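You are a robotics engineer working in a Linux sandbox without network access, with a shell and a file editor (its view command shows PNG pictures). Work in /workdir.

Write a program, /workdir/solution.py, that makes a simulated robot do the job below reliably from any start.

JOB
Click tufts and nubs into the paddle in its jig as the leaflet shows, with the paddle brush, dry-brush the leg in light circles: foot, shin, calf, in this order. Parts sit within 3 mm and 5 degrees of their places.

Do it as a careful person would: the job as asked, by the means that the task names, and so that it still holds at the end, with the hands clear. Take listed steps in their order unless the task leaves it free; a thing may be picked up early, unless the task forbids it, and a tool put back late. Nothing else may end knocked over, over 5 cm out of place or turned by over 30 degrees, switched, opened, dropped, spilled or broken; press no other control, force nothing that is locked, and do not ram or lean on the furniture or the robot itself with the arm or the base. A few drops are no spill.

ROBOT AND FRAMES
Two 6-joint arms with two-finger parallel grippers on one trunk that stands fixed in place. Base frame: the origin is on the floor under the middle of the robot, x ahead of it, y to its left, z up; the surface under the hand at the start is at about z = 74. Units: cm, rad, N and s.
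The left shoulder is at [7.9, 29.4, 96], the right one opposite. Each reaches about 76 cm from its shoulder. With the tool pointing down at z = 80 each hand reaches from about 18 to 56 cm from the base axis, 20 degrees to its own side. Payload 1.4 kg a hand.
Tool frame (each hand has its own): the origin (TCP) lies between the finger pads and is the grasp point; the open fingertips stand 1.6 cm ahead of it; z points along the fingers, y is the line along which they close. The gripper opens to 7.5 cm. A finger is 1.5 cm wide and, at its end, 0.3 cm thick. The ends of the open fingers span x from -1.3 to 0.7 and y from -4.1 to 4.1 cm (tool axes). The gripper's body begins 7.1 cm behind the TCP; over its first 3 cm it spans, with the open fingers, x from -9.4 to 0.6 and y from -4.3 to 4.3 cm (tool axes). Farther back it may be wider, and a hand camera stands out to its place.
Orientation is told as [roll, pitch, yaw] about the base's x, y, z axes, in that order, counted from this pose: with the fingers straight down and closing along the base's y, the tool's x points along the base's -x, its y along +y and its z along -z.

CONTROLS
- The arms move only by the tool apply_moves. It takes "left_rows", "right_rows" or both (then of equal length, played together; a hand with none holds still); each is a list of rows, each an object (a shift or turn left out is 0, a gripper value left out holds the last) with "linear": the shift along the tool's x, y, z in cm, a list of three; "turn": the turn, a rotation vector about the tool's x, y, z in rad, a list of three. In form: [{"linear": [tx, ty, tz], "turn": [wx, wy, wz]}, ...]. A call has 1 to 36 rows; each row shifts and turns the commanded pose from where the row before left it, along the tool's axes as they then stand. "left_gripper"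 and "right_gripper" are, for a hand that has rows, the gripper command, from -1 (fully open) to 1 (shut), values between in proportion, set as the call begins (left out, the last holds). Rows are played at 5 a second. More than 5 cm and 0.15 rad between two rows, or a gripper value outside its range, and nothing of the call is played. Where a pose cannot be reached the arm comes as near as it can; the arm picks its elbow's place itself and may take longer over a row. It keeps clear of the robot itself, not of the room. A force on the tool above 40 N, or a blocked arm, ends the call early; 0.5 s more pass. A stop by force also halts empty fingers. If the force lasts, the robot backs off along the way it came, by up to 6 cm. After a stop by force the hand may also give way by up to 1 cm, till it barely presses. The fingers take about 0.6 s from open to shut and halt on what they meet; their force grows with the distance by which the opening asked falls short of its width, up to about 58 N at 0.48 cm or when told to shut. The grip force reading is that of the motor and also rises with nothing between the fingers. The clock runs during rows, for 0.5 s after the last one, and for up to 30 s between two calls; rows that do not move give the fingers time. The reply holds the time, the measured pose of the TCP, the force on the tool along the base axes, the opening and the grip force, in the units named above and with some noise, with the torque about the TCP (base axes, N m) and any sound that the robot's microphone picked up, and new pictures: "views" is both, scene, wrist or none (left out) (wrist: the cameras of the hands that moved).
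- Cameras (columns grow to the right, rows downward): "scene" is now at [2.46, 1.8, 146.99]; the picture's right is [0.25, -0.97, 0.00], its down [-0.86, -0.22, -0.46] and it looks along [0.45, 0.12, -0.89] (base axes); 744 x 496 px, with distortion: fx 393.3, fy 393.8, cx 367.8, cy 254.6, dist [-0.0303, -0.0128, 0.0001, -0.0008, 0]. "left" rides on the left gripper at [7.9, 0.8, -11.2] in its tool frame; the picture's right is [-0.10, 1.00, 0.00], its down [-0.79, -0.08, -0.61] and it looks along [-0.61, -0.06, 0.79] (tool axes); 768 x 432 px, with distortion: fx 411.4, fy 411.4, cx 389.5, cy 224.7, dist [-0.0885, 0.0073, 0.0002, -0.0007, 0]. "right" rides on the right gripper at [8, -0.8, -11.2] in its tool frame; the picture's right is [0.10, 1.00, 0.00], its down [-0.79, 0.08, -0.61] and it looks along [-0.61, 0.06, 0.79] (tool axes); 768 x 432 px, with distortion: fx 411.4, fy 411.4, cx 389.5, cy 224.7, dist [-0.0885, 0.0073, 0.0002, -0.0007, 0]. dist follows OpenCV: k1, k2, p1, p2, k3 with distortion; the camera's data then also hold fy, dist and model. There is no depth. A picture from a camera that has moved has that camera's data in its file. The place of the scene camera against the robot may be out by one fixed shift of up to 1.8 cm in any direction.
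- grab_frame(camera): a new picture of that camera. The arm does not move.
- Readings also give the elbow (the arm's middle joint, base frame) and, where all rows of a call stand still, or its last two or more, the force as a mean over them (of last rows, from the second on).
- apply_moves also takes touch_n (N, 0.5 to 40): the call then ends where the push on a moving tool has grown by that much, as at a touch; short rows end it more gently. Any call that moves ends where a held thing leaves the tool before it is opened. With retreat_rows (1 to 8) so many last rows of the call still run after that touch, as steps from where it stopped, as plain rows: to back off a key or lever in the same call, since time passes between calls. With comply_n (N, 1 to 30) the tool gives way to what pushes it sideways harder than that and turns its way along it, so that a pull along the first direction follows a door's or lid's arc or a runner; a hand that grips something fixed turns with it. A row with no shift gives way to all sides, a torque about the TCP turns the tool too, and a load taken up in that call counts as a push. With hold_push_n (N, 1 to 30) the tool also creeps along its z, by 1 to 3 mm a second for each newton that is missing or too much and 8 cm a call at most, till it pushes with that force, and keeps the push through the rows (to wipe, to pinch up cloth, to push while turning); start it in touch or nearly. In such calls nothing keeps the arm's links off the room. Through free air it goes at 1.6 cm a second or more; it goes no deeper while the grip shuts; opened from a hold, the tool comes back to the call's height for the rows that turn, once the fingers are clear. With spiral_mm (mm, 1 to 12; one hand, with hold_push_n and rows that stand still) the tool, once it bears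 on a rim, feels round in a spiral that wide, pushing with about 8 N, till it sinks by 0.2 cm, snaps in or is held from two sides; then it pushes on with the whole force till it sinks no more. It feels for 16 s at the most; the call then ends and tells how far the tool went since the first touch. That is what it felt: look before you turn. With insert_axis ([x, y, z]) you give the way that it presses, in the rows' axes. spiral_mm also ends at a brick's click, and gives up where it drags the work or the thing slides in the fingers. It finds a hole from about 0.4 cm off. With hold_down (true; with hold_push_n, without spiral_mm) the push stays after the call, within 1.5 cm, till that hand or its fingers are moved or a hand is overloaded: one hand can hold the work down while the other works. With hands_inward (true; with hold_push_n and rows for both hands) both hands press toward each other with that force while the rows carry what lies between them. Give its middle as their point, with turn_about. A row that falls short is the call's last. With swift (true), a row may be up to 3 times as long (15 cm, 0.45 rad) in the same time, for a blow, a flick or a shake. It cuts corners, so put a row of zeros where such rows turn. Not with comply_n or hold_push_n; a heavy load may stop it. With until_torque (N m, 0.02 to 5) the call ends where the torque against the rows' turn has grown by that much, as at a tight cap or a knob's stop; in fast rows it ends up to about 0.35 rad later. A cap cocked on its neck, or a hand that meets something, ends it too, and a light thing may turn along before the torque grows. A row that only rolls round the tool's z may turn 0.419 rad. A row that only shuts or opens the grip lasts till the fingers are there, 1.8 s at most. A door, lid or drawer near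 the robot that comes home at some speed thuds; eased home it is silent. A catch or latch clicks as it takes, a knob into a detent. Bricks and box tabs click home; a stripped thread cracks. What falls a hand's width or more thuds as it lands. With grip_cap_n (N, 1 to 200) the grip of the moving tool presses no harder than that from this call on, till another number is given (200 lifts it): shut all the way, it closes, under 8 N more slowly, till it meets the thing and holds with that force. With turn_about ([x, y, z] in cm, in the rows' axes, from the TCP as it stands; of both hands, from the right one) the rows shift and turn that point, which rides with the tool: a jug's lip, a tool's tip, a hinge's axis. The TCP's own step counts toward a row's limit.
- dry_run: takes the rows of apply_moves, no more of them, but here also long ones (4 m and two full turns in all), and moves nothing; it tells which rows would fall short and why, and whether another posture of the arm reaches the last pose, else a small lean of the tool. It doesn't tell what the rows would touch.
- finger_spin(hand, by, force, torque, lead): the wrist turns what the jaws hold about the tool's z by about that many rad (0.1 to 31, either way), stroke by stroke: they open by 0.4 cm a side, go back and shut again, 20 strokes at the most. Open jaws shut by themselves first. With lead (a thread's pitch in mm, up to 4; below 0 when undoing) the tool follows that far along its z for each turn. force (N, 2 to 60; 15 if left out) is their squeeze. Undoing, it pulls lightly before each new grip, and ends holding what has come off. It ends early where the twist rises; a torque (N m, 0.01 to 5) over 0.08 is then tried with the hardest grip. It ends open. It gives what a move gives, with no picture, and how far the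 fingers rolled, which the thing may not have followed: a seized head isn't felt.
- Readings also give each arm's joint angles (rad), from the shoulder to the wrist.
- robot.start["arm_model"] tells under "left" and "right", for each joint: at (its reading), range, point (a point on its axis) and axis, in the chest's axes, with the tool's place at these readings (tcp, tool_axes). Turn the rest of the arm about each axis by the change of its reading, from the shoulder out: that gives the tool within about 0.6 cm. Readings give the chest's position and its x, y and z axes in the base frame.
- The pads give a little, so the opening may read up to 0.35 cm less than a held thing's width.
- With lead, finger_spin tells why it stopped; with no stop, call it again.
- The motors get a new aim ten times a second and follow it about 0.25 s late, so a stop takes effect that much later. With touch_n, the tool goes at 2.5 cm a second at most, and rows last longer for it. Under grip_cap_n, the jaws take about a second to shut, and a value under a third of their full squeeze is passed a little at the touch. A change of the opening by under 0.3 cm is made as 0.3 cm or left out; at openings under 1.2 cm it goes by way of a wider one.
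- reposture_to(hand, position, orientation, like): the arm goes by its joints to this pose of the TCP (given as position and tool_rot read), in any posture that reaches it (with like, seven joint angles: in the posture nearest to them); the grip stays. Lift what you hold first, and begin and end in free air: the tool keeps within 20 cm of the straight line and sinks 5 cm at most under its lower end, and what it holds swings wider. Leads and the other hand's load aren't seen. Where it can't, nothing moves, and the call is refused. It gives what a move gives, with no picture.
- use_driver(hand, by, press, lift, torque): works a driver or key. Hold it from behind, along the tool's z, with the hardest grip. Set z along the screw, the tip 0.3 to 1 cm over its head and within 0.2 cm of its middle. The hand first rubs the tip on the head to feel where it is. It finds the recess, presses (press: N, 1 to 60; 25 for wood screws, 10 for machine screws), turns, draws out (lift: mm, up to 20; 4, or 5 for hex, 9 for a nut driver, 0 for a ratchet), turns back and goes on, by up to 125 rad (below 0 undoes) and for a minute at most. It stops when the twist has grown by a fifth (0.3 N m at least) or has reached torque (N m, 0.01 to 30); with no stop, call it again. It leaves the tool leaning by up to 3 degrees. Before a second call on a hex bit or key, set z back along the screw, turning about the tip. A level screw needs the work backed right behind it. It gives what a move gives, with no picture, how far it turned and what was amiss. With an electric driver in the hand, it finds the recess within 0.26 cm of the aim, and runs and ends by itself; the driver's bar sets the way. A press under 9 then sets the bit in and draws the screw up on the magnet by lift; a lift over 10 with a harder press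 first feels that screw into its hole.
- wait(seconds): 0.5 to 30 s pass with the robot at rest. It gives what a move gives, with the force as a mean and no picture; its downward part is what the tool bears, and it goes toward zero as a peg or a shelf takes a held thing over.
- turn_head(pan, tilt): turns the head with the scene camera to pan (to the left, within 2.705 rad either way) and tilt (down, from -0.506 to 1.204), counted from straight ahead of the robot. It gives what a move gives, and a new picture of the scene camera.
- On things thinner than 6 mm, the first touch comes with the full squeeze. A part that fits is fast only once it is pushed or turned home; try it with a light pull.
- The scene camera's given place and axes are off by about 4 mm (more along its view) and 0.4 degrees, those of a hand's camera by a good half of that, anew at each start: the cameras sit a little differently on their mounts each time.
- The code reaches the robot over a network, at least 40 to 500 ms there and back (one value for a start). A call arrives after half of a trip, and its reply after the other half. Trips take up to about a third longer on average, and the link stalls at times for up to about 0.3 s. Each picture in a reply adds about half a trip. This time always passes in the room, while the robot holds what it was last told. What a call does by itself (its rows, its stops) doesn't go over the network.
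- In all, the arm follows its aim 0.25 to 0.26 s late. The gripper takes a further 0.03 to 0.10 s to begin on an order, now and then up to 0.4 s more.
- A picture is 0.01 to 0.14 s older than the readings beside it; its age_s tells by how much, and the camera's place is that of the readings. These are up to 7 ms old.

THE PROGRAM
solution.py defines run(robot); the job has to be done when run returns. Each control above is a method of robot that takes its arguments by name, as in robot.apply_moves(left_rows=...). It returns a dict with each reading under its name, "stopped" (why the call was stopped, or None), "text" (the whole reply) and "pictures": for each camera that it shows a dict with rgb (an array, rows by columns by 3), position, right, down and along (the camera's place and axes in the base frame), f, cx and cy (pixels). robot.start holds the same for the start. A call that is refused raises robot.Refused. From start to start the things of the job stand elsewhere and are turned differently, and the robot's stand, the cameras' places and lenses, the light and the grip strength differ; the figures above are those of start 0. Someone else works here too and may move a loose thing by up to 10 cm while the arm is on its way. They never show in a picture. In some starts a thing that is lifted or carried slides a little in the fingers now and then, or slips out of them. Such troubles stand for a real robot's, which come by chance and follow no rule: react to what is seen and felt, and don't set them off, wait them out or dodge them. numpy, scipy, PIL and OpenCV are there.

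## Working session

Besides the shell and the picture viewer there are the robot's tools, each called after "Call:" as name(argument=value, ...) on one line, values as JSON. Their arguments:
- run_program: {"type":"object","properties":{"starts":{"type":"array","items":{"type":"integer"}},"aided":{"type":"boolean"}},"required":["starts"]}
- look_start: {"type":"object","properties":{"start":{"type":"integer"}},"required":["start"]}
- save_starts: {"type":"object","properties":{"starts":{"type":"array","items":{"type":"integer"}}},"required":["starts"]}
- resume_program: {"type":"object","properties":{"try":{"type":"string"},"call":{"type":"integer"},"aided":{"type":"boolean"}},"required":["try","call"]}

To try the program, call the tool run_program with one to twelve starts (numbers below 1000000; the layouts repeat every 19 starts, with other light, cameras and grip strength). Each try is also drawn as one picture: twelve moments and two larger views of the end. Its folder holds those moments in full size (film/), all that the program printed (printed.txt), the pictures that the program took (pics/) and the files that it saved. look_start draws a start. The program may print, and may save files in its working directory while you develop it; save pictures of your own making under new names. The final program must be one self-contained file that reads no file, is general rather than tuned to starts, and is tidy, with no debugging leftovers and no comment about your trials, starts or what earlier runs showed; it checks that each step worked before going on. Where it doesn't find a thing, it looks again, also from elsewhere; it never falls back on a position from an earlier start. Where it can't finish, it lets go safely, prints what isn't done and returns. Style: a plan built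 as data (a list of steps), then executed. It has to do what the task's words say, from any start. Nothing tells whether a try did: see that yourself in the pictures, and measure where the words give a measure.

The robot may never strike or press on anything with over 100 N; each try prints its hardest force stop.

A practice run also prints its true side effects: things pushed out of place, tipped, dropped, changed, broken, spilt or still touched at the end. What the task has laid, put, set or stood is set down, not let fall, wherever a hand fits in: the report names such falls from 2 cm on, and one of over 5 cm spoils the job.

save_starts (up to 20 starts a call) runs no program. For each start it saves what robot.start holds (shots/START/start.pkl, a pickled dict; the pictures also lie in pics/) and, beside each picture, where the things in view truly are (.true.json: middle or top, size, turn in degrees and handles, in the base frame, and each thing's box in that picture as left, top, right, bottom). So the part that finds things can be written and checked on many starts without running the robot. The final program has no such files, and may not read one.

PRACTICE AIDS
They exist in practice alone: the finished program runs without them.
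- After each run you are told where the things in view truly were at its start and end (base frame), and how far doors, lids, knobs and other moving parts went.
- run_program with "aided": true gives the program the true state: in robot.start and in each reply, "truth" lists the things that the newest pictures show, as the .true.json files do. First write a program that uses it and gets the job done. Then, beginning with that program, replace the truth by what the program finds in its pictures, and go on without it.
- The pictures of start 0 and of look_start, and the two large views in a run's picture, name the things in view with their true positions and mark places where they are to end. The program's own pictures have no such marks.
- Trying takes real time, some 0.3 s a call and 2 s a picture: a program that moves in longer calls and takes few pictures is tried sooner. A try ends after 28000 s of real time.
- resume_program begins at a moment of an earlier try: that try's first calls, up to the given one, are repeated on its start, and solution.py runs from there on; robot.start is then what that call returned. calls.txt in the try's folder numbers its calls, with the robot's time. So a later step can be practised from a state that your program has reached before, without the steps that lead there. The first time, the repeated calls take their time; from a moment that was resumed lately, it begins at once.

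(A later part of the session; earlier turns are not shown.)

```bash
cd /workdir && ls dev && wc -l dev/p*.py && cat dev/p1_geometry.py dev/p2_vision.py
```

```text
an10.py
an11.py
an12.py
an13.py
an14.py
an15.py
an16.py
an17.py
an18.py
an19.py
an2.py
an3.py
an4.py
an5.py
an6.py
an7.py
an8.py
an9.py
ba.py
build.sh
dbg.py
e1.py
e2.py
e3.py
e4.py
e5.py
e6.py
e7.py
ed.py
j.pkl
j2.pkl
jl.py
k1.pkl
k2.pkl
legviews.pkl
lib0.py
n.py
p1_geometry.py
p2_vision.py
p3_arm.py
p4_bench.py
p5_assembly.py
p6_brush.py
p7_leg.py
p9_plan.py
plot.py
r0.py
rb.py
reach.py
refine.py
replay.py
s.py
sheet.py
t1.py
t10.py
t2.py
t3.py
t4.py
t5.py
t6.py
t7.py
t8.py
t9.py
views.pkl
z_debug.py
  191 dev/p1_geometry.py
  154 dev/p2_vision.py
  208 dev/p3_arm.py
  202 dev/p4_bench.py
  199 dev/p5_assembly.py
   98 dev/p6_brush.py
   42 dev/p7_leg.py
   19 dev/p9_plan.py
   17 dev/plot.py
 1130 total
"""Assemble the paddle brush in its jig, dry-brush the practice leg, put the brush back.

The arms' readings are off by degrees, so every fine move is guided by a hand camera:
outlines of a small 3D model are fitted to the picture. Lengths are in cm. The working
frame is the board's: origin under the middle of the jig, x toward the paddle's tip,
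z the height above the floor.
"""
from collections import namedtuple
from itertools import product

import cv2
import numpy as np
from scipy.optimize import linear_sum_assignment
from scipy.spatial.transform import Rotation


class Failed(Exception):
    """A step could not be done."""


# ---------------------------------------------------------------- poses

UP = np.array([0.0, 0.0, 1.0])
TOOL_DOWN = np.diag([-1.0, 1.0, -1.0])
norm = np.linalg.norm


def rot(vector):
    return cv2.Rodrigues(np.array(vector, float))[0]


def rotvec(matrix):
    return Rotation.from_matrix(matrix).as_rotvec()


def pose(place=(0, 0, 0), axes=np.eye(3)):
    out = np.eye(4)
    out[:3, :3], out[:3, 3] = axes, place
    return out


def inverse(frame):
    return pose(-frame[:3, :3].T @ frame[:3, 3], frame[:3, :3].T)


def apply(frame, points):
    return np.asarray(points, float) @ frame[:3, :3].T + frame[:3, 3]


def moved(frame, change):
    """The frame shifted by change[:3] and turned about its own origin by change[3:]."""
    return pose(frame[:3, 3] + change[:3], rot(change[3:]) @ frame[:3, :3])


def gap(start, goal):
    """The change with which moved() takes start to goal."""
    return np.r_[goal[:3, 3] - start[:3, 3], rotvec(goal[:3, :3] @ start[:3, :3].T)]


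def raised(frame, height):
    return pose(UP * height) @ frame


def tool_axes(heading, tilt):
    """Fingers closing level, pointing down and leaning by tilt toward the heading."""
    return rot(UP * heading) @ rot([0, -tilt, 0]) @ TOOL_DOWN


def heading_of(vector):
    return float(np.arctan2(vector[1], vector[0]))


def angle_between(a, b):
    return float(np.arctan2(norm(np.cross(a, b)), np.dot(a, b)))


# ---------------------------------------------------------------- the things' shapes

BOARD_Z, PLATE_Z, FACE_Z = 75.4, 76.6, 78.2   # tops of the board, of rack and jig, of the paddle
SKIN_Z = 79.17                                # top of the leg
PEG = 0.7                                     # length of a part's peg
HEIGHT = {"nub": 2.6, "pale": 3.3, "dark": 3.3}
WIDTH = {"nub": 1.4, "pale": 1.8, "dark": 1.8}
HOLES = {
    "middle far": (2.2, 0), "middle": (0, 0), "middle near": (-2.2, 0), "tip": (4.93, 0),
    "first left": (3.55, 1.84), "first right": (3.55, -1.84),
    "second left": (1.29, 2.53), "second right": (1.29, -2.53),
    "third left": (-1.12, 2.49), "third right": (-1.12, -2.49),
    "fourth left": (-3.32, 1.71), "fourth right": (-3.32, -1.71),
}
LEAFLET = (   # which part goes where, in the leaflet's order
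    [("nub", hole) for hole in ("middle far", "middle", "middle near")] + [("pale", "tip")]
    + [("dark", f"{pair} {side}") for pair in ("first", "third") for side in ("right", "left")]
    + [("pale", f"{pair} {side}") for pair in ("second", "fourth") for side in ("right", "left")])
SOCKETS = [(x, y) for x in (-14.3, -6.8, 0.7) for y in (-11.5, -17.0, -22.5, -28.0)]
IN_JIG = pose((0, 0, FACE_Z))                 # the paddle's frame lies on its face
COLOUR = {
    "wood": (215, 175, 115), "hole": (35, 25, 22), "plate": (115, 115, 113),
    "shade": (55, 57, 58), "board": (170, 190, 205), "brass": (165, 120, 35),
    "pale": (195, 175, 120), "dark": (60, 40, 35), "nub": (30, 125, 115), "finger": (45, 43, 40),
    "cord": (215, 190, 140), "card": (235, 230, 215), "skin": (165, 100, 65),
}

# A convex piece: its corner points, its colour and how far its outline is trusted.
Solid = namedtuple("Solid", "name points colour trust")


def ring(x, y, z, rx, ry=None, count=28):
    turn = np.arange(count) * 2 * np.pi / count
    return np.c_[x + rx * np.cos(turn), y + (ry or rx) * np.sin(turn), np.full(count, z)]


def rounded(x0, x1, y0, y1, z, radius):
    """Points round a rectangle with rounded corners, also along its sides."""
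    xs, ys = np.linspace(x0 + radius, x1 - radius, 16), np.linspace(y0 + radius, y1 - radius, 16)
    corners = [ring(x, y, z, radius, count=16) for x in xs[[0, -1]] for y in ys[[0, -1]]]
    sides = [(x, y, z) for x in xs for y in (y0, y1)] + [(x, y, z) for x in (x0, x1) for y in ys]
    return np.vstack(corners + [sides])


def turned(*profile):
    return np.vstack([ring(0, 0, z, radius) for z, radius in profile])


def placed(solids, frame, name=None):
    return [s._replace(points=apply(frame, s.points), name=s.name if name is None else name) for s in solids]


def masking(solids):
    return [s._replace(trust=0) for s in solids]


def tuft_solids(kind):
    return [Solid("peg", turned((0, 0.42), (0.1, 0.5), (PEG, 0.5)), "brass", 1),
            Solid("ferrule", turned((PEG, 0.73), (1.4, 0.73)), "brass", 1),
            Solid("head", turned((1.4, 0.69), (3.25, 0.93)), kind, 0.4)]


PART = {   # a part's frame lies on the end of its peg
    "pale": tuft_solids("pale"), "dark": tuft_solids("dark"),
    "nub": [Solid("peg", turned((0, 0.42), (0.1, 0.5), (PEG, 0.5)), "nub", 1),
            Solid("head", turned((PEG, 0.69), (2.12, 0.69), (2.35, 0.54), (2.52, 0.37)), "nub", 1)],
}
RACK, JIG = (-16.78, 3.2, -30.75, -8.82), (-6.78, 7.18, -4.97, 4.97)
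BOARD = (
    [Solid("rack side", np.vstack([rounded(*RACK, z, 0.8) for z in (BOARD_Z, PLATE_Z - 0.1)]), "shade", 0),
     Solid("jig side", np.vstack([rounded(*JIG, z, 0.2) for z in (BOARD_Z, PLATE_Z - 0.1)]), "shade", 0),
     Solid("rack", rounded(*RACK, PLATE_Z - 0.12, 0.8), "plate", 0.4),
     Solid("jig", rounded(*JIG, PLATE_Z - 0.06, 0.2), "plate", 0.4)]
    + [Solid("socket", ring(x, y, PLATE_Z, 0.68), "shade", 0.7) for x, y in SOCKETS]
    + [Solid("pin", turned((PLATE_Z, 0.37), (77.44, 0.37)) + (x, y, 0), "brass", 0.7)
       for x in (-4.09, 4.09) for y in (-3.52, 3.52)])


def handle_piece(x0, x1, proud):
    return np.vstack([rounded(x0, x1, -half - proud, half + proud, z, 0.4)
                      for z, half in ((proud, 0.9), (-0.35, 1.2), (-1.25, 1.2), (-1.6 - proud, 0.9))])


def slab(*circles):
    """A flat piece of the leg, with a rounded edge, round some circles (x, y, radius)."""
    return np.vstack([ring(x, y, z, radius - inset, count=36) for x, y, radius in circles
                      for z, inset in ((-2.77, 0), (-1.6, 0.12), (-0.5, 0.71), (0, 1.8))])


PADDLE = (
    [Solid("handle", handle_piece(-20.15, -5, 0), "wood", 0.3), Solid("cord", handle_piece(-17.7, -8.6, 0.08), "cord", 0.2),
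     Solid("paddle", np.vstack([ring(0.2, 0, z, 6.06 - inset, 3.96 - inset, 64)
                                for z, inset in ((0, 0.23), (-0.25, 0), (-1.3, 0), (-1.6, 0.3))]), "wood", 0.5)]
    + [Solid("hole", ring(x, y, 0, 0.64), "hole", 1) for x, y in HOLES.values()])
LEG = [   # the leg's frame lies over the middle of its card, level with the skin
    Solid("card", np.vstack([rounded(-10, 10, -20, 20, z, 0.1) for z in (-3.77, -2.77)]), "card", 0.5),
    Solid("foot", slab((-4.43, -16.01, 2.85), (7.09, -17.27, 1.85), (-2.88, -13.4, 3.3)), "skin", 1),
    Solid("shin", slab((-0.59, 5.05, 6.05), (-3.25, -12.77, 3.09)), "skin", 1),
    Solid("calf", slab((-0.6, 13.54, 5.77), (-0.59, 5.05, 6.05)), "skin", 1)]
PATCHES = {"foot": (-0.7, -15.6, 0), "shin": (-1.9, -3.8, 0), "calf": (-0.7, 9.6, 0)}


def finger_solids(opening):
    """The gripper in its tool frame, from cross sections (z, back x, front x, thickness)."""
    sections = [(1.5, -0.57, 0.62, 0.28), (-1.41, -2.81, 0.68, 0.75), (-5.4, -5.6, 0.9, 2.7), (-9, -8, 0.9, 2.7)]
    solids = []
    for side in (-1, 1):
        for name, pieces, trust in (("fingertip", sections[:2], 1), ("finger", sections[1:], 0)):
            points = [(x, side * (opening / 2 + y), z) for z, back, front, thick in pieces
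                      for x in (back, front) for y in (0, thick)]
            solids.append(Solid(name, np.array(points), "finger", trust))
    body = [(x, y, z) for x in (-9, 1.2) for y in (-4, 4) for z in (-6.6, -9)]
    return solids + [Solid("body", np.array(body, float), "finger", 0)]


# ---------------------------------------------------------------- fitting outlines to pictures

CHANNELS = np.array([[0.25, 0.25, 0.25], [0.7, 0, -0.7], [0.45, -0.9, 0.45]], np.float32)
EDGE = 3.0    # the slope of colour, per pixel, from which an edge counts

# Samples of a model's visible outlines, with the change of colour expected across each.
Outline = namedtuple("Outline", "points pixels normals contrast trust owner")
# A fitted pose, the share of the outline that was found, and that share and its count by name.
Fit = namedtuple("Fit", "frame support by_name")


class View:
    """A picture with its distortion taken out."""

    def __init__(self, picture):
        self.focal = np.array([picture["f"], picture.get("fy", picture["f"])])
        self.centre = np.array([picture["cx"], picture["cy"]])
        matrix = np.array([[self.focal[0], 0, self.centre[0]], [0, self.focal[1], self.centre[1]], [0, 0, 1]])
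        self.rgb = cv2.undistort(np.ascontiguousarray(picture["rgb"], np.uint8), matrix,
                                 np.array(picture.get("dist", np.zeros(5)), float))
        self.size = np.array(self.rgb.shape[1::-1])
        axes = np.array([picture["right"], picture["down"], picture["along"]], float).T
        self.frame = pose(picture["position"], Rotation.from_matrix(axes).as_matrix())
        self.colours = cv2.GaussianBlur(cv2.transform(self.rgb.astype(np.float32), CHANNELS), (0, 0), 0.9)

    def project(self, points):
        return points[..., :2] / points[..., 2:] * self.focal + self.centre

    def rays(self, pixels):
        flat = (np.asarray(pixels, float) - self.centre) / self.focal
        return np.concatenate([flat, np.ones(flat.shape[:-1] + (1,))], -1)

    def inside(self, pixels, margin=5):
        return np.all((pixels >= margin) & (pixels < self.size - margin), -1)

    def sample(self, pixels):
        return cv2.remap(self.colours, pixels.astype(np.float32), None, cv2.INTER_LINEAR,
                         borderMode=cv2.BORDER_REPLICATE)

    def paint(self, solids):
        """Paints solids (camera frame, hindmost first): who owns each pixel, and their hulls."""
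        owners = np.full(self.rgb.shape[:2], len(solids), np.uint8)
        hulls = {}
        for index, solid in enumerate(solids):
            points = solid.points[solid.points[:, 2] > 1.5]
            if len(points) < 3:
                continue
            pixels = self.project(points)
            if np.any(pixels.max(0) < 0) or np.any(pixels.min(0) > self.size):
                continue
            hull = cv2.convexHull(pixels.astype(np.float32), returnPoints=False)[:, 0]
            cv2.fillConvexPoly(owners, np.round(pixels[hull] * 8).astype(np.int32), index, shift=3)
            hulls[index] = points[np.r_[hull, hull[0]]]
        return owners, hulls

    def outline(self, solids, spacing, backdrop):
        owners, hulls = self.paint(solids)
        rows = [np.zeros((0, 6))]
        for index, corners in hulls.items():
            if not solids[index].trust:
                continue
            pixels = self.project(corners)
            sides = np.diff(pixels, axis=0)
            lengths = norm(sides, axis=1) + 1e-9
            along = np.r_[0, np.cumsum(lengths)]
            at = np.arange(0.5, along[-1], spacing / solids[index].trust ** 0.5)
            side = np.searchsorted(along, at) - 1
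            share = ((at - along[side]) / lengths[side])[:, None]
            near, far = (1 - share) / corners[side, 2:], share / corners[side + 1, 2:]
            points = (near * corners[side] + far * corners[side + 1]) / (near + far)
            normals = sides[side, ::-1] * (1, -1) / lengths[side, None]
            rows.append(np.c_[points, normals, np.full(len(at), index)])
        rows = np.vstack(rows)
        rows = rows[self.inside(self.project(rows[:, :3]))]
        points, normals, owner = rows[:, :3], rows[:, 3:5], rows[:, 5].astype(int)
        pixels = self.project(points)
        inner, outer, beyond = (owners[tuple(np.round(pixels + normals * step).astype(int).T[::-1])]
                                for step in (-2, 2, 4))
        colours = np.array([COLOUR[s.colour] for s in solids] + [COLOUR[backdrop]]) @ CHANNELS.T
        contrast = colours[outer] - colours[owner]
        strength = norm(contrast, axis=1)
        keep = (inner == owner) & (strength > 25)
        for other in (outer, beyond):
            keep &= (other < owner) | (other == len(solids))
        trust = np.array([s.trust for s in solids])[owner]
        return Outline(points[keep], pixels[keep], normals[keep],
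                       contrast[keep] / strength[keep, None], trust[keep], owner[keep])

    def best_shift(self, outline, reach):
        """The shift in the picture that lays the outline on most edges."""
        pick = slice(None, None, 1 + len(outline.pixels) // 250)
        steps = np.arange(-reach, reach + 1, 3.0)
        shifts = np.stack(np.meshgrid(steps, steps), -1).reshape(-1, 2)
        at, across = outline.pixels[pick, None] + shifts, 2.5 * outline.normals[pick, None]
        change = np.einsum("nsc,nc->ns", self.sample(at + across) - self.sample(at - across), outline.contrast[pick])
        score = outline.trust[pick] @ np.clip(change, -10, 35)
        return shifts[np.argmax(score * (1 - 0.1 * (norm(shifts, axis=1) / reach) ** 2))]

    def edges(self, outline, reach, shift=0):
        """The best edge on each sample's normal, and whether it is a clear one."""
        steps = np.arange(-reach - 2, reach + 3.0)
        start = outline.pixels + shift
        profile = np.einsum("nsc,nc->ns", self.sample(start[:, None] + outline.normals[:, None] * steps[:, None]),
                            outline.contrast)
        slope = (profile[:, 2:] - profile[:, :-2]) / 2
        before, here, after = slope[:, :-2], slope[:, 1:-1], slope[:, 2:]
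        merit = np.where((here >= before) & (here > after), here, 0) / (1 + (steps[2:-2] / reach) ** 2)
        best = np.arange(len(start)), merit.argmax(1)
        bend = np.minimum(before[best] - 2 * here[best] + after[best], -1e-3)
        offset = steps[2:-2][best[1]] + np.clip(0.5 * (before[best] - after[best]) / bend, -1, 1)
        return start + outline.normals * offset[:, None], (merit[best] > 0) & (here[best] > EDGE)

    def fit(self, solids, guess, freedom, reach=0, behind=(), front=(), spacing=4.0, backdrop="board"):
        """Fits a rigid model's pose (camera frame). The columns of freedom are the changes of
        the guess to be expected; behind and front are other solids, in the camera frame."""
        amounts = np.zeros(freedom.shape[1])
        frame = guess
        for stage, width in enumerate((7, 5, 3, 2)):
            scene = masking(behind) + placed(solids, frame) + masking(front)
            outline = self.outline(scene, spacing, backdrop)
            if len(outline.pixels) < 8:
                return Fit(guess, 0.0, {})
            shift = self.best_shift(outline, reach) if reach and stage == 0 else 0
            targets, clear = self.edges(outline, width, shift)
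            own = apply(inverse(frame), outline.points)
            for scale in (50.0, width / 2, width / 3, width / 3)[min(stage, 1):]:
                points = apply(frame, own)
                misses = np.sum((targets - self.project(points)) * outline.normals, 1)
                sideways = outline.normals * self.focal / points[:, 2:]
                pull = np.c_[sideways, -np.sum(sideways * points[:, :2], 1) / points[:, 2]]
                slopes = np.c_[pull, np.cross(points - frame[:3, 3], pull)] @ freedom
                weighted = slopes.T * (clear * outline.trust / (1 + (misses / scale) ** 2))
                amounts += np.linalg.solve(weighted @ slopes + np.eye(len(amounts)), weighted @ misses - amounts)
                frame = moved(guess, freedom @ amounts)
        found = clear & (np.abs(misses) < 1.5)
        names = [scene[index].name for index in outline.owner]
        by_name = {}
        for name in set(names):
            mine = found[[other == name for other in names]]
            by_name[name] = (float(mine.mean()), len(mine))
        return Fit(frame, float(np.average(found, weights=outline.trust)), by_name)


def leeway(shift, turn, axes=np.eye(3), lever=(0, 0, 0)):
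    """Freedom for View.fit: shifts along and turns about the axes; lever leads from the
    turns' pivot to the model's origin."""
    turns = axes * turn
    return np.block([[axes * shift, np.cross(turns.T, lever).T], [np.zeros((3, 3)), turns]])


def far_first(solids, eye):
    return sorted(solids, key=lambda s: -norm(s.points.mean(0) - eye))
```

```bash
cd /workdir && cat dev/p3_arm.py dev/p4_bench.py
```

```text
# ---------------------------------------------------------------- the arms

JOINTS = [0, 1, 3, 4, 5, 6]           # the third reading belongs to no joint
FINGERTIP = np.array([0, 0, 1.55])
WIDE = 7.5                            # the widest opening
TRAIL = np.array([2.5, 4.5, 2, 9.5, 0, 0]) / 1000    # how far each joint stays behind its command
GIVE = 0.01 / np.array([270, 270, 270, 28, 28, 28])  # how far each joint gives, rad per N cm


class Link:
    """The robot's controls and its newest readings."""

    def __init__(self, robot):
        self.robot, self.reply = robot, robot.start
        self.clicks = 0

    def __call__(self, control, **arguments):
        try:
            self.reply = {**self.reply, **getattr(self.robot, control)(**arguments)}
        except self.robot.Refused as refusal:
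            raise Failed(f"{control} was refused: {refusal}") from None
        self.clicks += "snap" in self.reply["text"]
        return self.reply

    def view(self, camera):
        if camera not in self.reply["pictures"]:
            self("grab_frame", camera=camera)
        return View(self.reply["pictures"][camera])


class Arm:
    """One arm. Goals are true poses in the board's frame; moves are queued, then played."""

    def __init__(self, link, side):
        self.link, self.side = link, side
        model, chest = link.reply["arm_model"][side], np.array(link.reply["chest position"], float)
        self.zero, self.limits, pivots, axes = (np.array(model[key], float)[JOINTS]
                                                for key in ("at", "range", "point", "axis"))
        self.pivots, self.axes = pivots + chest, axes / norm(axes, axis=1, keepdims=True)
        self.zero_tool = pose(model["tcp"] + chest, Rotation.from_matrix(np.array(model["tool_axes"]).T).as_matrix())
        self.base = pose()              # the robot's base, seen from the board
        self.offsets = np.zeros(6)      # what the true joint angles have beyond their readings
        self.doubt = np.diag(np.r_[0.02, 0.012, 0.012, 0.07, 0.07, 0.07, 1.5, 1.5, 1.0] ** 2)
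        self.slack = np.zeros(6)        # what the last picture showed beyond base and offsets
        self.joints = self.aim = self.solve(self.read, self.zero)[0]    # as read and as commanded
        self.trail = np.zeros(6)
        self.command, self.rows = self.read, []
        self.eye = inverse(self.read) @ link.view(side).frame
        self.seen_from = None           # where the tool was when it last saw the board

    # ---- readings

    def reading(self, name):
        return np.array(self.link.reply[f"{self.side}_{name}"], float)

    @property
    def read(self):
        axes = Rotation.from_euler("xyz", self.reading("tool_rot")).as_matrix() @ TOOL_DOWN
        return pose(self.reading("position"), axes)

    @property
    def opening(self):
        return float(self.reading("opening"))

    @property
    def push(self):
        """The upward force on the tool, with the joints' friction in it."""
        return self.reading("ft_force")[2]

    @property
    def frame(self):
        return self.bent((0, 0, 0))

    def bent(self, wrist):
        """The tool's pose if the wrist's joints are off by so much more."""
        return moved(self.base @ self.forward(self.joints + self.offsets + (0, 0, 0, *wrist))[0], self.slack)

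    @property
    def camera(self):
        return self.frame @ self.eye

    @property
    def fingers(self):
        return placed(finger_solids(self.opening), self.frame)

    def bearing(self, place):
        """The heading from the shoulder to a place."""
        return heading_of(np.asarray(place)[:2] - apply(self.base, self.pivots[0])[:2])

    # ---- kinematics

    def forward(self, joints):
        """The tool's pose and Jacobian in the base frame."""
        chain, pivots, axes = pose(), [], []
        for pivot, axis, angle in zip(self.pivots, self.axes, joints - self.zero):
            pivots.append(apply(chain, pivot))
            axes.append(chain[:3, :3] @ axis)
            turn = chain[:3, :3] @ rot(axis * angle)
            chain = pose(pivots[-1] - turn @ pivot, turn)
        tool = chain @ self.zero_tool
        return tool, np.hstack([np.cross(axes, tool[:3, 3] - pivots), axes]).T

    def solve(self, tool, joints, offsets=0.0, margin=0.0):
        """The joint readings that come nearest to a pose in the base frame, and what they lack
        to it. They keep a margin from their limits, and more from a straight elbow."""
        weights = np.array([1, 1, 1, 8, 8, 8])
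        low, high = self.limits[:, 0] + margin, self.limits[:, 1] - margin
        low[2] += margin and margin + 0.38
        for _ in range(30):
            reached, jacobian = self.forward(joints + offsets)
            miss, jacobian = gap(reached, tool) * weights, jacobian * weights[:, None]
            for _ in range(2):
                step = np.linalg.solve(jacobian.T @ jacobian + 0.3 * np.eye(6), jacobian.T @ miss)
                jacobian = jacobian * np.where(step > 0, joints < high, joints > low)
            if norm(step) < 1e-4:
                break
            joints = np.clip(joints + step * min(1, 0.3 / np.abs(step).max()), low, high)
        return joints, miss / weights

    def joints_for(self, goal, margin=0.04):
        return self.solve(inverse(self.base) @ moved(goal, -self.slack), self.aim, self.offsets, margin)

    def reaches(self, goal):
        return norm(self.joints_for(goal, 0.16)[1]) < 0.01

    def correct(self, seen):
        """Kalman update of the joint offsets and of the base's place from a seen tool pose."""
        change, base = np.zeros(9), self.base
        for _ in range(3):
            tool, jacobian = self.forward(self.joints + self.offsets + change[:6])
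            slopes = np.hstack([np.kron(np.eye(2), base[:3, :3]) @ jacobian, np.eye(6, 3)])
            noise = np.diag(np.repeat([0.15, 0.008], 3) ** 2)
            gain = self.doubt @ slopes.T @ np.linalg.inv(slopes @ self.doubt @ slopes.T + noise)
            change = gain @ (gap(pose(change[6:]) @ base @ tool, seen) + slopes @ change)
        self.offsets, self.base = self.offsets + change[:6], pose(change[6:]) @ base
        self.doubt += np.diag(np.repeat([0.001, 0.006, 0.01], 3) ** 2) - gain @ slopes @ self.doubt
        self.slack = gap(self.base @ self.forward(self.joints + self.offsets)[0], seen)
        self.seen_from = seen[:3, 3]

    # ---- moves

    def queue(self, end, pace=1.0):
        """Rows to a commanded pose, as straight as the arm can go; pace is the share of full speed."""
        start, change = self.command, gap(self.command, end)
        count = max(1, int(np.ceil(max(norm(change[:3]) / 4.5, norm(change[3:]) / 0.135) / pace)))
        for share in np.arange(1, count + 1) / count:
            self.step_to(self.solve(moved(start, change * share), self.aim, margin=0.03)[0])
        return self

    def step_to(self, joints):
        self.trail, self.aim = np.clip(self.trail + joints - self.aim, -TRAIL, TRAIL), joints
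        size = 9
        while size > 1:
            step = gap(pose(), inverse(self.command) @ self.forward(joints)[0])
            size = max(1, norm(step[:3]) / 4.95, norm(step[3:]) / 0.149)
            self.command = self.command @ moved(pose(), step / size)
            self.rows.append({"linear": (step[:3] / size).tolist(), "turn": (step[3:] / size).tolist()})

    def pause(self, rows=1):
        self.rows += [{"linear": [0, 0, 0]}] * rows
        return self

    def to(self, goal, pace=1.0):
        joints, lack = self.joints_for(goal)
        if norm(lack[:3]) > 1:
            raise Failed(f"the place is out of the {self.side} arm's reach")
        return self.queue(self.forward(joints)[0], pace)

    def shift(self, way, pace=0.4):
        return self.queue(pose(way @ self.base[:3, :3]) @ self.command, pace)

    def rise(self, height, pace=0.4):
        return self.shift(UP * height, pace)

    def press(self, force, pace=0.15):
        """Adds a force to what the tool exerts on something that stays where it is."""
        jacobian = self.forward(self.joints + self.offsets)[1]
        return self.queue(self.forward(self.aim + GIVE * (force @ self.base[:3, :3] @ jacobian[:3]))[0], pace)

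    def nudge(self, goal, point=FINGERTIP, pace=0.15):
        """Changes the command by what a point of the tool lacks to its place at the goal, and by
        the play of the joints that turn back for it. Small turns only unsettle the arm."""
        way, turn = self.miss(goal, point) @ self.base[:3, :3], gap(self.frame, goal)[3:] @ self.base[:3, :3]
        way[:2] -= np.clip(0.2 * way[:2], -0.04, 0.04)
        axes = rot(turn * (norm(turn) > 0.04)) @ self.command[:3, :3]
        end = pose(apply(self.command, point) + way - axes @ point, axes)
        change = self.solve(end, self.aim, margin=0.03)[0] - self.aim
        change += (TRAIL * np.sign(change) - self.trail) * np.minimum(1, np.abs(change) / (0.001 + TRAIL / 2))
        return self.queue(self.forward(self.aim + change)[0], pace).pause()

    def play(self, opening=None, **options):
        """Plays the queued rows and sets the opening as they begin; True if nothing stopped them."""
        rows, self.rows = self.rows or self.pause().rows, []
        if opening is not None:
            options[self.side + "_gripper"] = float(np.clip(1 - 2 * opening / WIDE, -1, 1))
        for first in range(0, len(rows), 36):
            reply = self.link("apply_moves", **{self.side + "_rows": rows[first:first + 36]}, **options)
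            self.joints = self.solve(self.read, self.reading("joint angles")[JOINTS])[0]
            if reply["stopped"] or "out of reach" in reply["text"] or "now the measured" in reply["text"]:
                self.command, self.aim = self.read, self.joints
                return False
        return True

    def miss(self, goal, point=FINGERTIP):
        """From where a point of the tool is to where it would be at the goal."""
        return apply(goal, point) - apply(self.frame, point)


# ---------------------------------------------------------------- where everything is

WRIST_BENDS = sorted(product((0, -0.11, 0.11), repeat=3), key=norm)[1:]


class Thing:
    """Something loose. It rides with its holder (an arm or the paddle), if it has one."""

    def __init__(self, kind, frame):
        self.kind, self.holder, self.offset = kind, None, frame

    @property
    def frame(self):
        return self.holder.frame @ self.offset if self.holder else self.offset

    def put(self, frame, holder=None):
        self.holder, self.offset = holder, inverse(holder.frame) @ frame if holder else frame


def level(shift, turn):
    """Shifts and turns, as for leeway(), of something that slides on a level surface."""
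    return np.array([shift, shift, 0]), turn * UP


class Bench:
    """What is known of the robot and the things, kept up to date from pictures."""

    def __init__(self, robot):
        self.link = Link(robot)
        self.left, self.right = self.arms = Arm(self.link, "left"), Arm(self.link, "right")
        self.paddle = Thing("paddle", IN_JIG)
        self.parts, self.leg = [], None
        self.filled = {}                # hole name: the part that was clicked into it
        self.view = self.viewer = None  # the newest hand picture and the arm that took it

    def other(self, arm):
        return self.right if arm is self.left else self.left

    def part_solids(self, parts, eye):
        solids = []
        for part in sorted(parts, key=lambda p: -norm(p.frame[:3, 3] - eye)):
            pieces = PART[part.kind] if part.holder in self.arms else PART[part.kind][1:]
            solids += far_first(placed(pieces, part.frame, part), eye)
        return solids

    def fit(self, solids, origin, freedom, reach=0, behind=(), front=(), **options):
        """Fits solids to the newest hand picture. All is in the board's frame, the result too:
        where the frame origin goes with them. freedom is the arguments of leeway()."""
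        camera = self.viewer.camera
        back = inverse(camera)
        fit = self.view.fit(placed(solids, inverse(origin)), back @ origin,
                            np.kron(np.eye(2), back[:3, :3]) @ leeway(*freedom), reach,
                            placed(behind, back), placed(front, back), **options)
        return fit._replace(frame=camera @ fit.frame)

    def brush_solids(self, eye):
        fitted = self.part_solids([p for p in self.parts if p.holder is self.paddle], eye)
        if apply(inverse(self.paddle.frame), eye)[2] > 0:
            return placed(PADDLE, self.paddle.frame) + fitted
        return fitted + placed([s for s in PADDLE if s.name != "hole"], self.paddle.frame)

    def layers(self):
        """The solids of the board, of the paddle if it lies there, and of the viewing hand."""
        arm = self.viewer
        eye = arm.camera[:3, 3]
        loose, held = (self.part_solids([p for p in self.parts if p.holder is holder], eye) for holder in (None, arm))
        brush, hand = self.brush_solids(eye), arm.fingers + held
        return (BOARD + loose, [], brush + hand) if self.paddle.holder else (BOARD + loose, brush, hand)

    def look(self, arm):
        """Finds from a new picture where the hand truly is, and how the paddle lies in its jig."""
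        self.view, self.viewer = self.link.view(arm.side), arm
        known = int(arm.seen_from is not None and norm(arm.frame[:3, 3] - arm.seen_from) < 40)
        found = (any(self.find_hand(reaches) for reaches in [(15,)] * known + [(60, 9), (120, 21, 9)])
                 or any(self.find_hand((54, 12), wrist) for wrist in WRIST_BENDS * (not known)))
        if self.paddle.holder:
            return found
        if not found:
            before = self.paddle.frame
            for turn in (0, 0.06, -0.06, 0.13, -0.13):
                self.paddle.put(IN_JIG @ pose(axes=rot(UP * turn)))
                if self.find_hand((60, 9)):
                    break
            else:
                self.paddle.put(before)
                return False
        if norm(arm.frame[:2, 3]) < 12:
            board, paddle, hand = self.layers()
            on_board = self.fit(board, IN_JIG, level(0.2, 0.015), 6, front=paddle + hand)
            on_paddle = self.fit(paddle, self.paddle.frame, level(0.2, 0.015), 6, board, hand)
            if min(on_board.support, on_paddle.support) > 0.45:
                self.paddle.put(IN_JIG @ inverse(on_board.frame) @ on_paddle.frame)
                self.find_hand((6,))
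        return True

    def find_hand(self, reaches, wrist=(0, 0, 0)):
        arm = self.viewer
        board, paddle, hand = self.layers()
        tool = arm.frame
        shown = tool @ inverse(arm.bent(wrist))
        for reach in reaches:
            fit = self.fit(placed(board + paddle, shown), tool, (1, 0.05), reach, front=hand)
            shown = fit.frame @ inverse(tool) @ shown
        if fit.support > 0.5:
            arm.correct(inverse(shown) @ tool)
        return fit.support > 0.5

    def fit_part(self, part, freedom, reach=0):
        """Fits one part, turning it about its head, to the newest hand picture."""
        arm = self.viewer
        eye = arm.camera[:3, 3]
        solids = self.part_solids(self.parts, eye)
        mine = [index for index, solid in enumerate(solids) if solid.name is part]
        behind = BOARD + placed(PADDLE, self.paddle.frame) + solids[:mine[0]] + arm.fingers
        return self.fit(solids[mine[0]:mine[-1] + 1], part.frame, freedom, reach, behind, solids[mine[-1] + 1:],
                        spacing=2.0)


def park(bench, arm):
    """Takes the open hand up and out to its own side."""
    side = np.sign(arm.pivots[0, 1])
    spot = pose(arm.pivots[0] + (21, 15 * side, 6), tool_axes(0.6 * side, 0.1))
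    if norm(gap(arm.command, spot)) > 1:
        arm.rise(np.clip(spot[2, 3] - 4 - arm.command[2, 3], 0, 6), 0.7).queue(spot).play()


def search_from_above(view, camera, sketch, height, turns):
    """The level pose at which a sketch (solids, lowest first) best matches the picture."""
    pitch = 0.5
    low, high = sketch[0].points.min(0)[:2], sketch[0].points.max(0)[:2]
    pattern = np.zeros((*np.round((high - low) / pitch).astype(int), 3), np.float32)
    for solid in sketch:
        corners = np.round((solid.points[:, :2] - low)[:, ::-1] / pitch * 8).astype(np.int32)
        cv2.fillConvexPoly(pattern, cv2.convexHull(corners), (CHANNELS @ COLOUR[solid.colour]).tolist(), shift=3)
    middle = camera[:3, 3] + camera[:3, 2] * (height - camera[2, 3]) / camera[2, 2]
    steps = np.arange(-70, 70, pitch)
    grid = np.stack(np.meshgrid(steps, steps, [height], indexing="ij"), -1)[:, :, 0]
    found = []
    for turn in turns:
        frame = pose((*middle[:2], 0), rot(UP * turn))
        points = apply(inverse(camera) @ frame, grid)
        points[..., 2] = np.maximum(points[..., 2], 1)
        match = cv2.matchTemplate(view.sample(view.project(points)), pattern, cv2.TM_CCOEFF_NORMED)
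        row, column = np.unravel_index(match.argmax(), match.shape)
        found.append((match.max(), frame @ pose((steps[row] - low[0], steps[column] - low[1], 0))))
    return max(found, key=lambda entry: entry[0])[1]


def board_in(view):
    """The board's pose in the scene camera's frame, or None."""
    model = BOARD + placed(PADDLE, IN_JIG)
    sketch = [Solid("board", rounded(-21, 8, -32, 7, BOARD_Z, 0.1), "board", 0)] + model
    frame = inverse(view.frame) @ search_from_above(view, view.frame, sketch, PLATE_Z, np.arange(-0.8, 0.81, 0.08))
    for reach in (12, 3):
        fit = view.fit(model, frame, leeway(1.5, np.array([0.004, 0.004, 0.05]), frame[:3, :3], -frame[:3, 2] * PLATE_Z),
                       reach, spacing=2.0)
        frame = fit.frame
    plain = min(fit.by_name.get(name, (0, 0))[0] for name in ("rack", "jig", "paddle")) > 0.7
    return frame if plain else None


def colour_at(view, back, points):
    """The middling colour at some points of the board's frame."""
    pixels = np.clip(view.project(apply(back, points)), 0, view.size - 1)
    return np.median(view.rgb[tuple(np.round(pixels).astype(int).T[::-1])], axis=0)


def unlikeness(colour, plate, kind):
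    """How far a colour, taken against that of the grey rack, is from a kind's."""
    ratio = np.log((colour + 15) / (plate + 15) * np.add(COLOUR["plate"], 15) / np.add(COLOUR[kind], 15))
    return norm(ratio - 0.6 * ratio.mean())


def find_board(bench):
    """Finds the board and what stands in the rack, and where each hand camera truly sits."""
    for arm in bench.arms:
        fit = bench.link.view(arm.side).fit(finger_solids(arm.opening), inverse(arm.eye), leeway(0.17, 0.001), 12,
                                            backdrop="plate")
        if fit.support > 0.5:
            arm.eye = inverse(fit.frame)
    for arm in bench.arms:
        park(bench, arm)
    pan, tilt = bench.link.reply["head pan, tilt"]
    for aside, down in ((0, 0), (0.3, -0.1), (-0.3, -0.1), (0.7, -0.2), (-0.7, -0.2), (0, -0.4)):
        bench.link("turn_head", pan=float(pan + aside), tilt=float(min(tilt + down, 1.2)))
        view = bench.link.view("scene")
        board = board_in(view)
        if board is not None:
            break
    else:
        raise Failed("the board is not to be seen")
    for arm in bench.arms:
        seen = view.frame @ board @ IN_JIG
        arm.base = IN_JIG @ inverse(pose(seen[:3, 3], rot(UP * heading_of(seen[:3, 0]))))
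    kinds = [kind for kind, _ in LEAFLET]
    costs = [[unlikeness(colour_at(view, board, ring(x, y, PLATE_Z + 1.6, 0.25)),
                         colour_at(view, board, ring(x, y, PLATE_Z, 2.2)), kind) for kind in kinds]
             for x, y in SOCKETS]
    bench.parts = [Thing(kinds[column], pose((*SOCKETS[row], PLATE_Z - PEG)))
                   for row, column in zip(*linear_sum_assignment(costs))]
```

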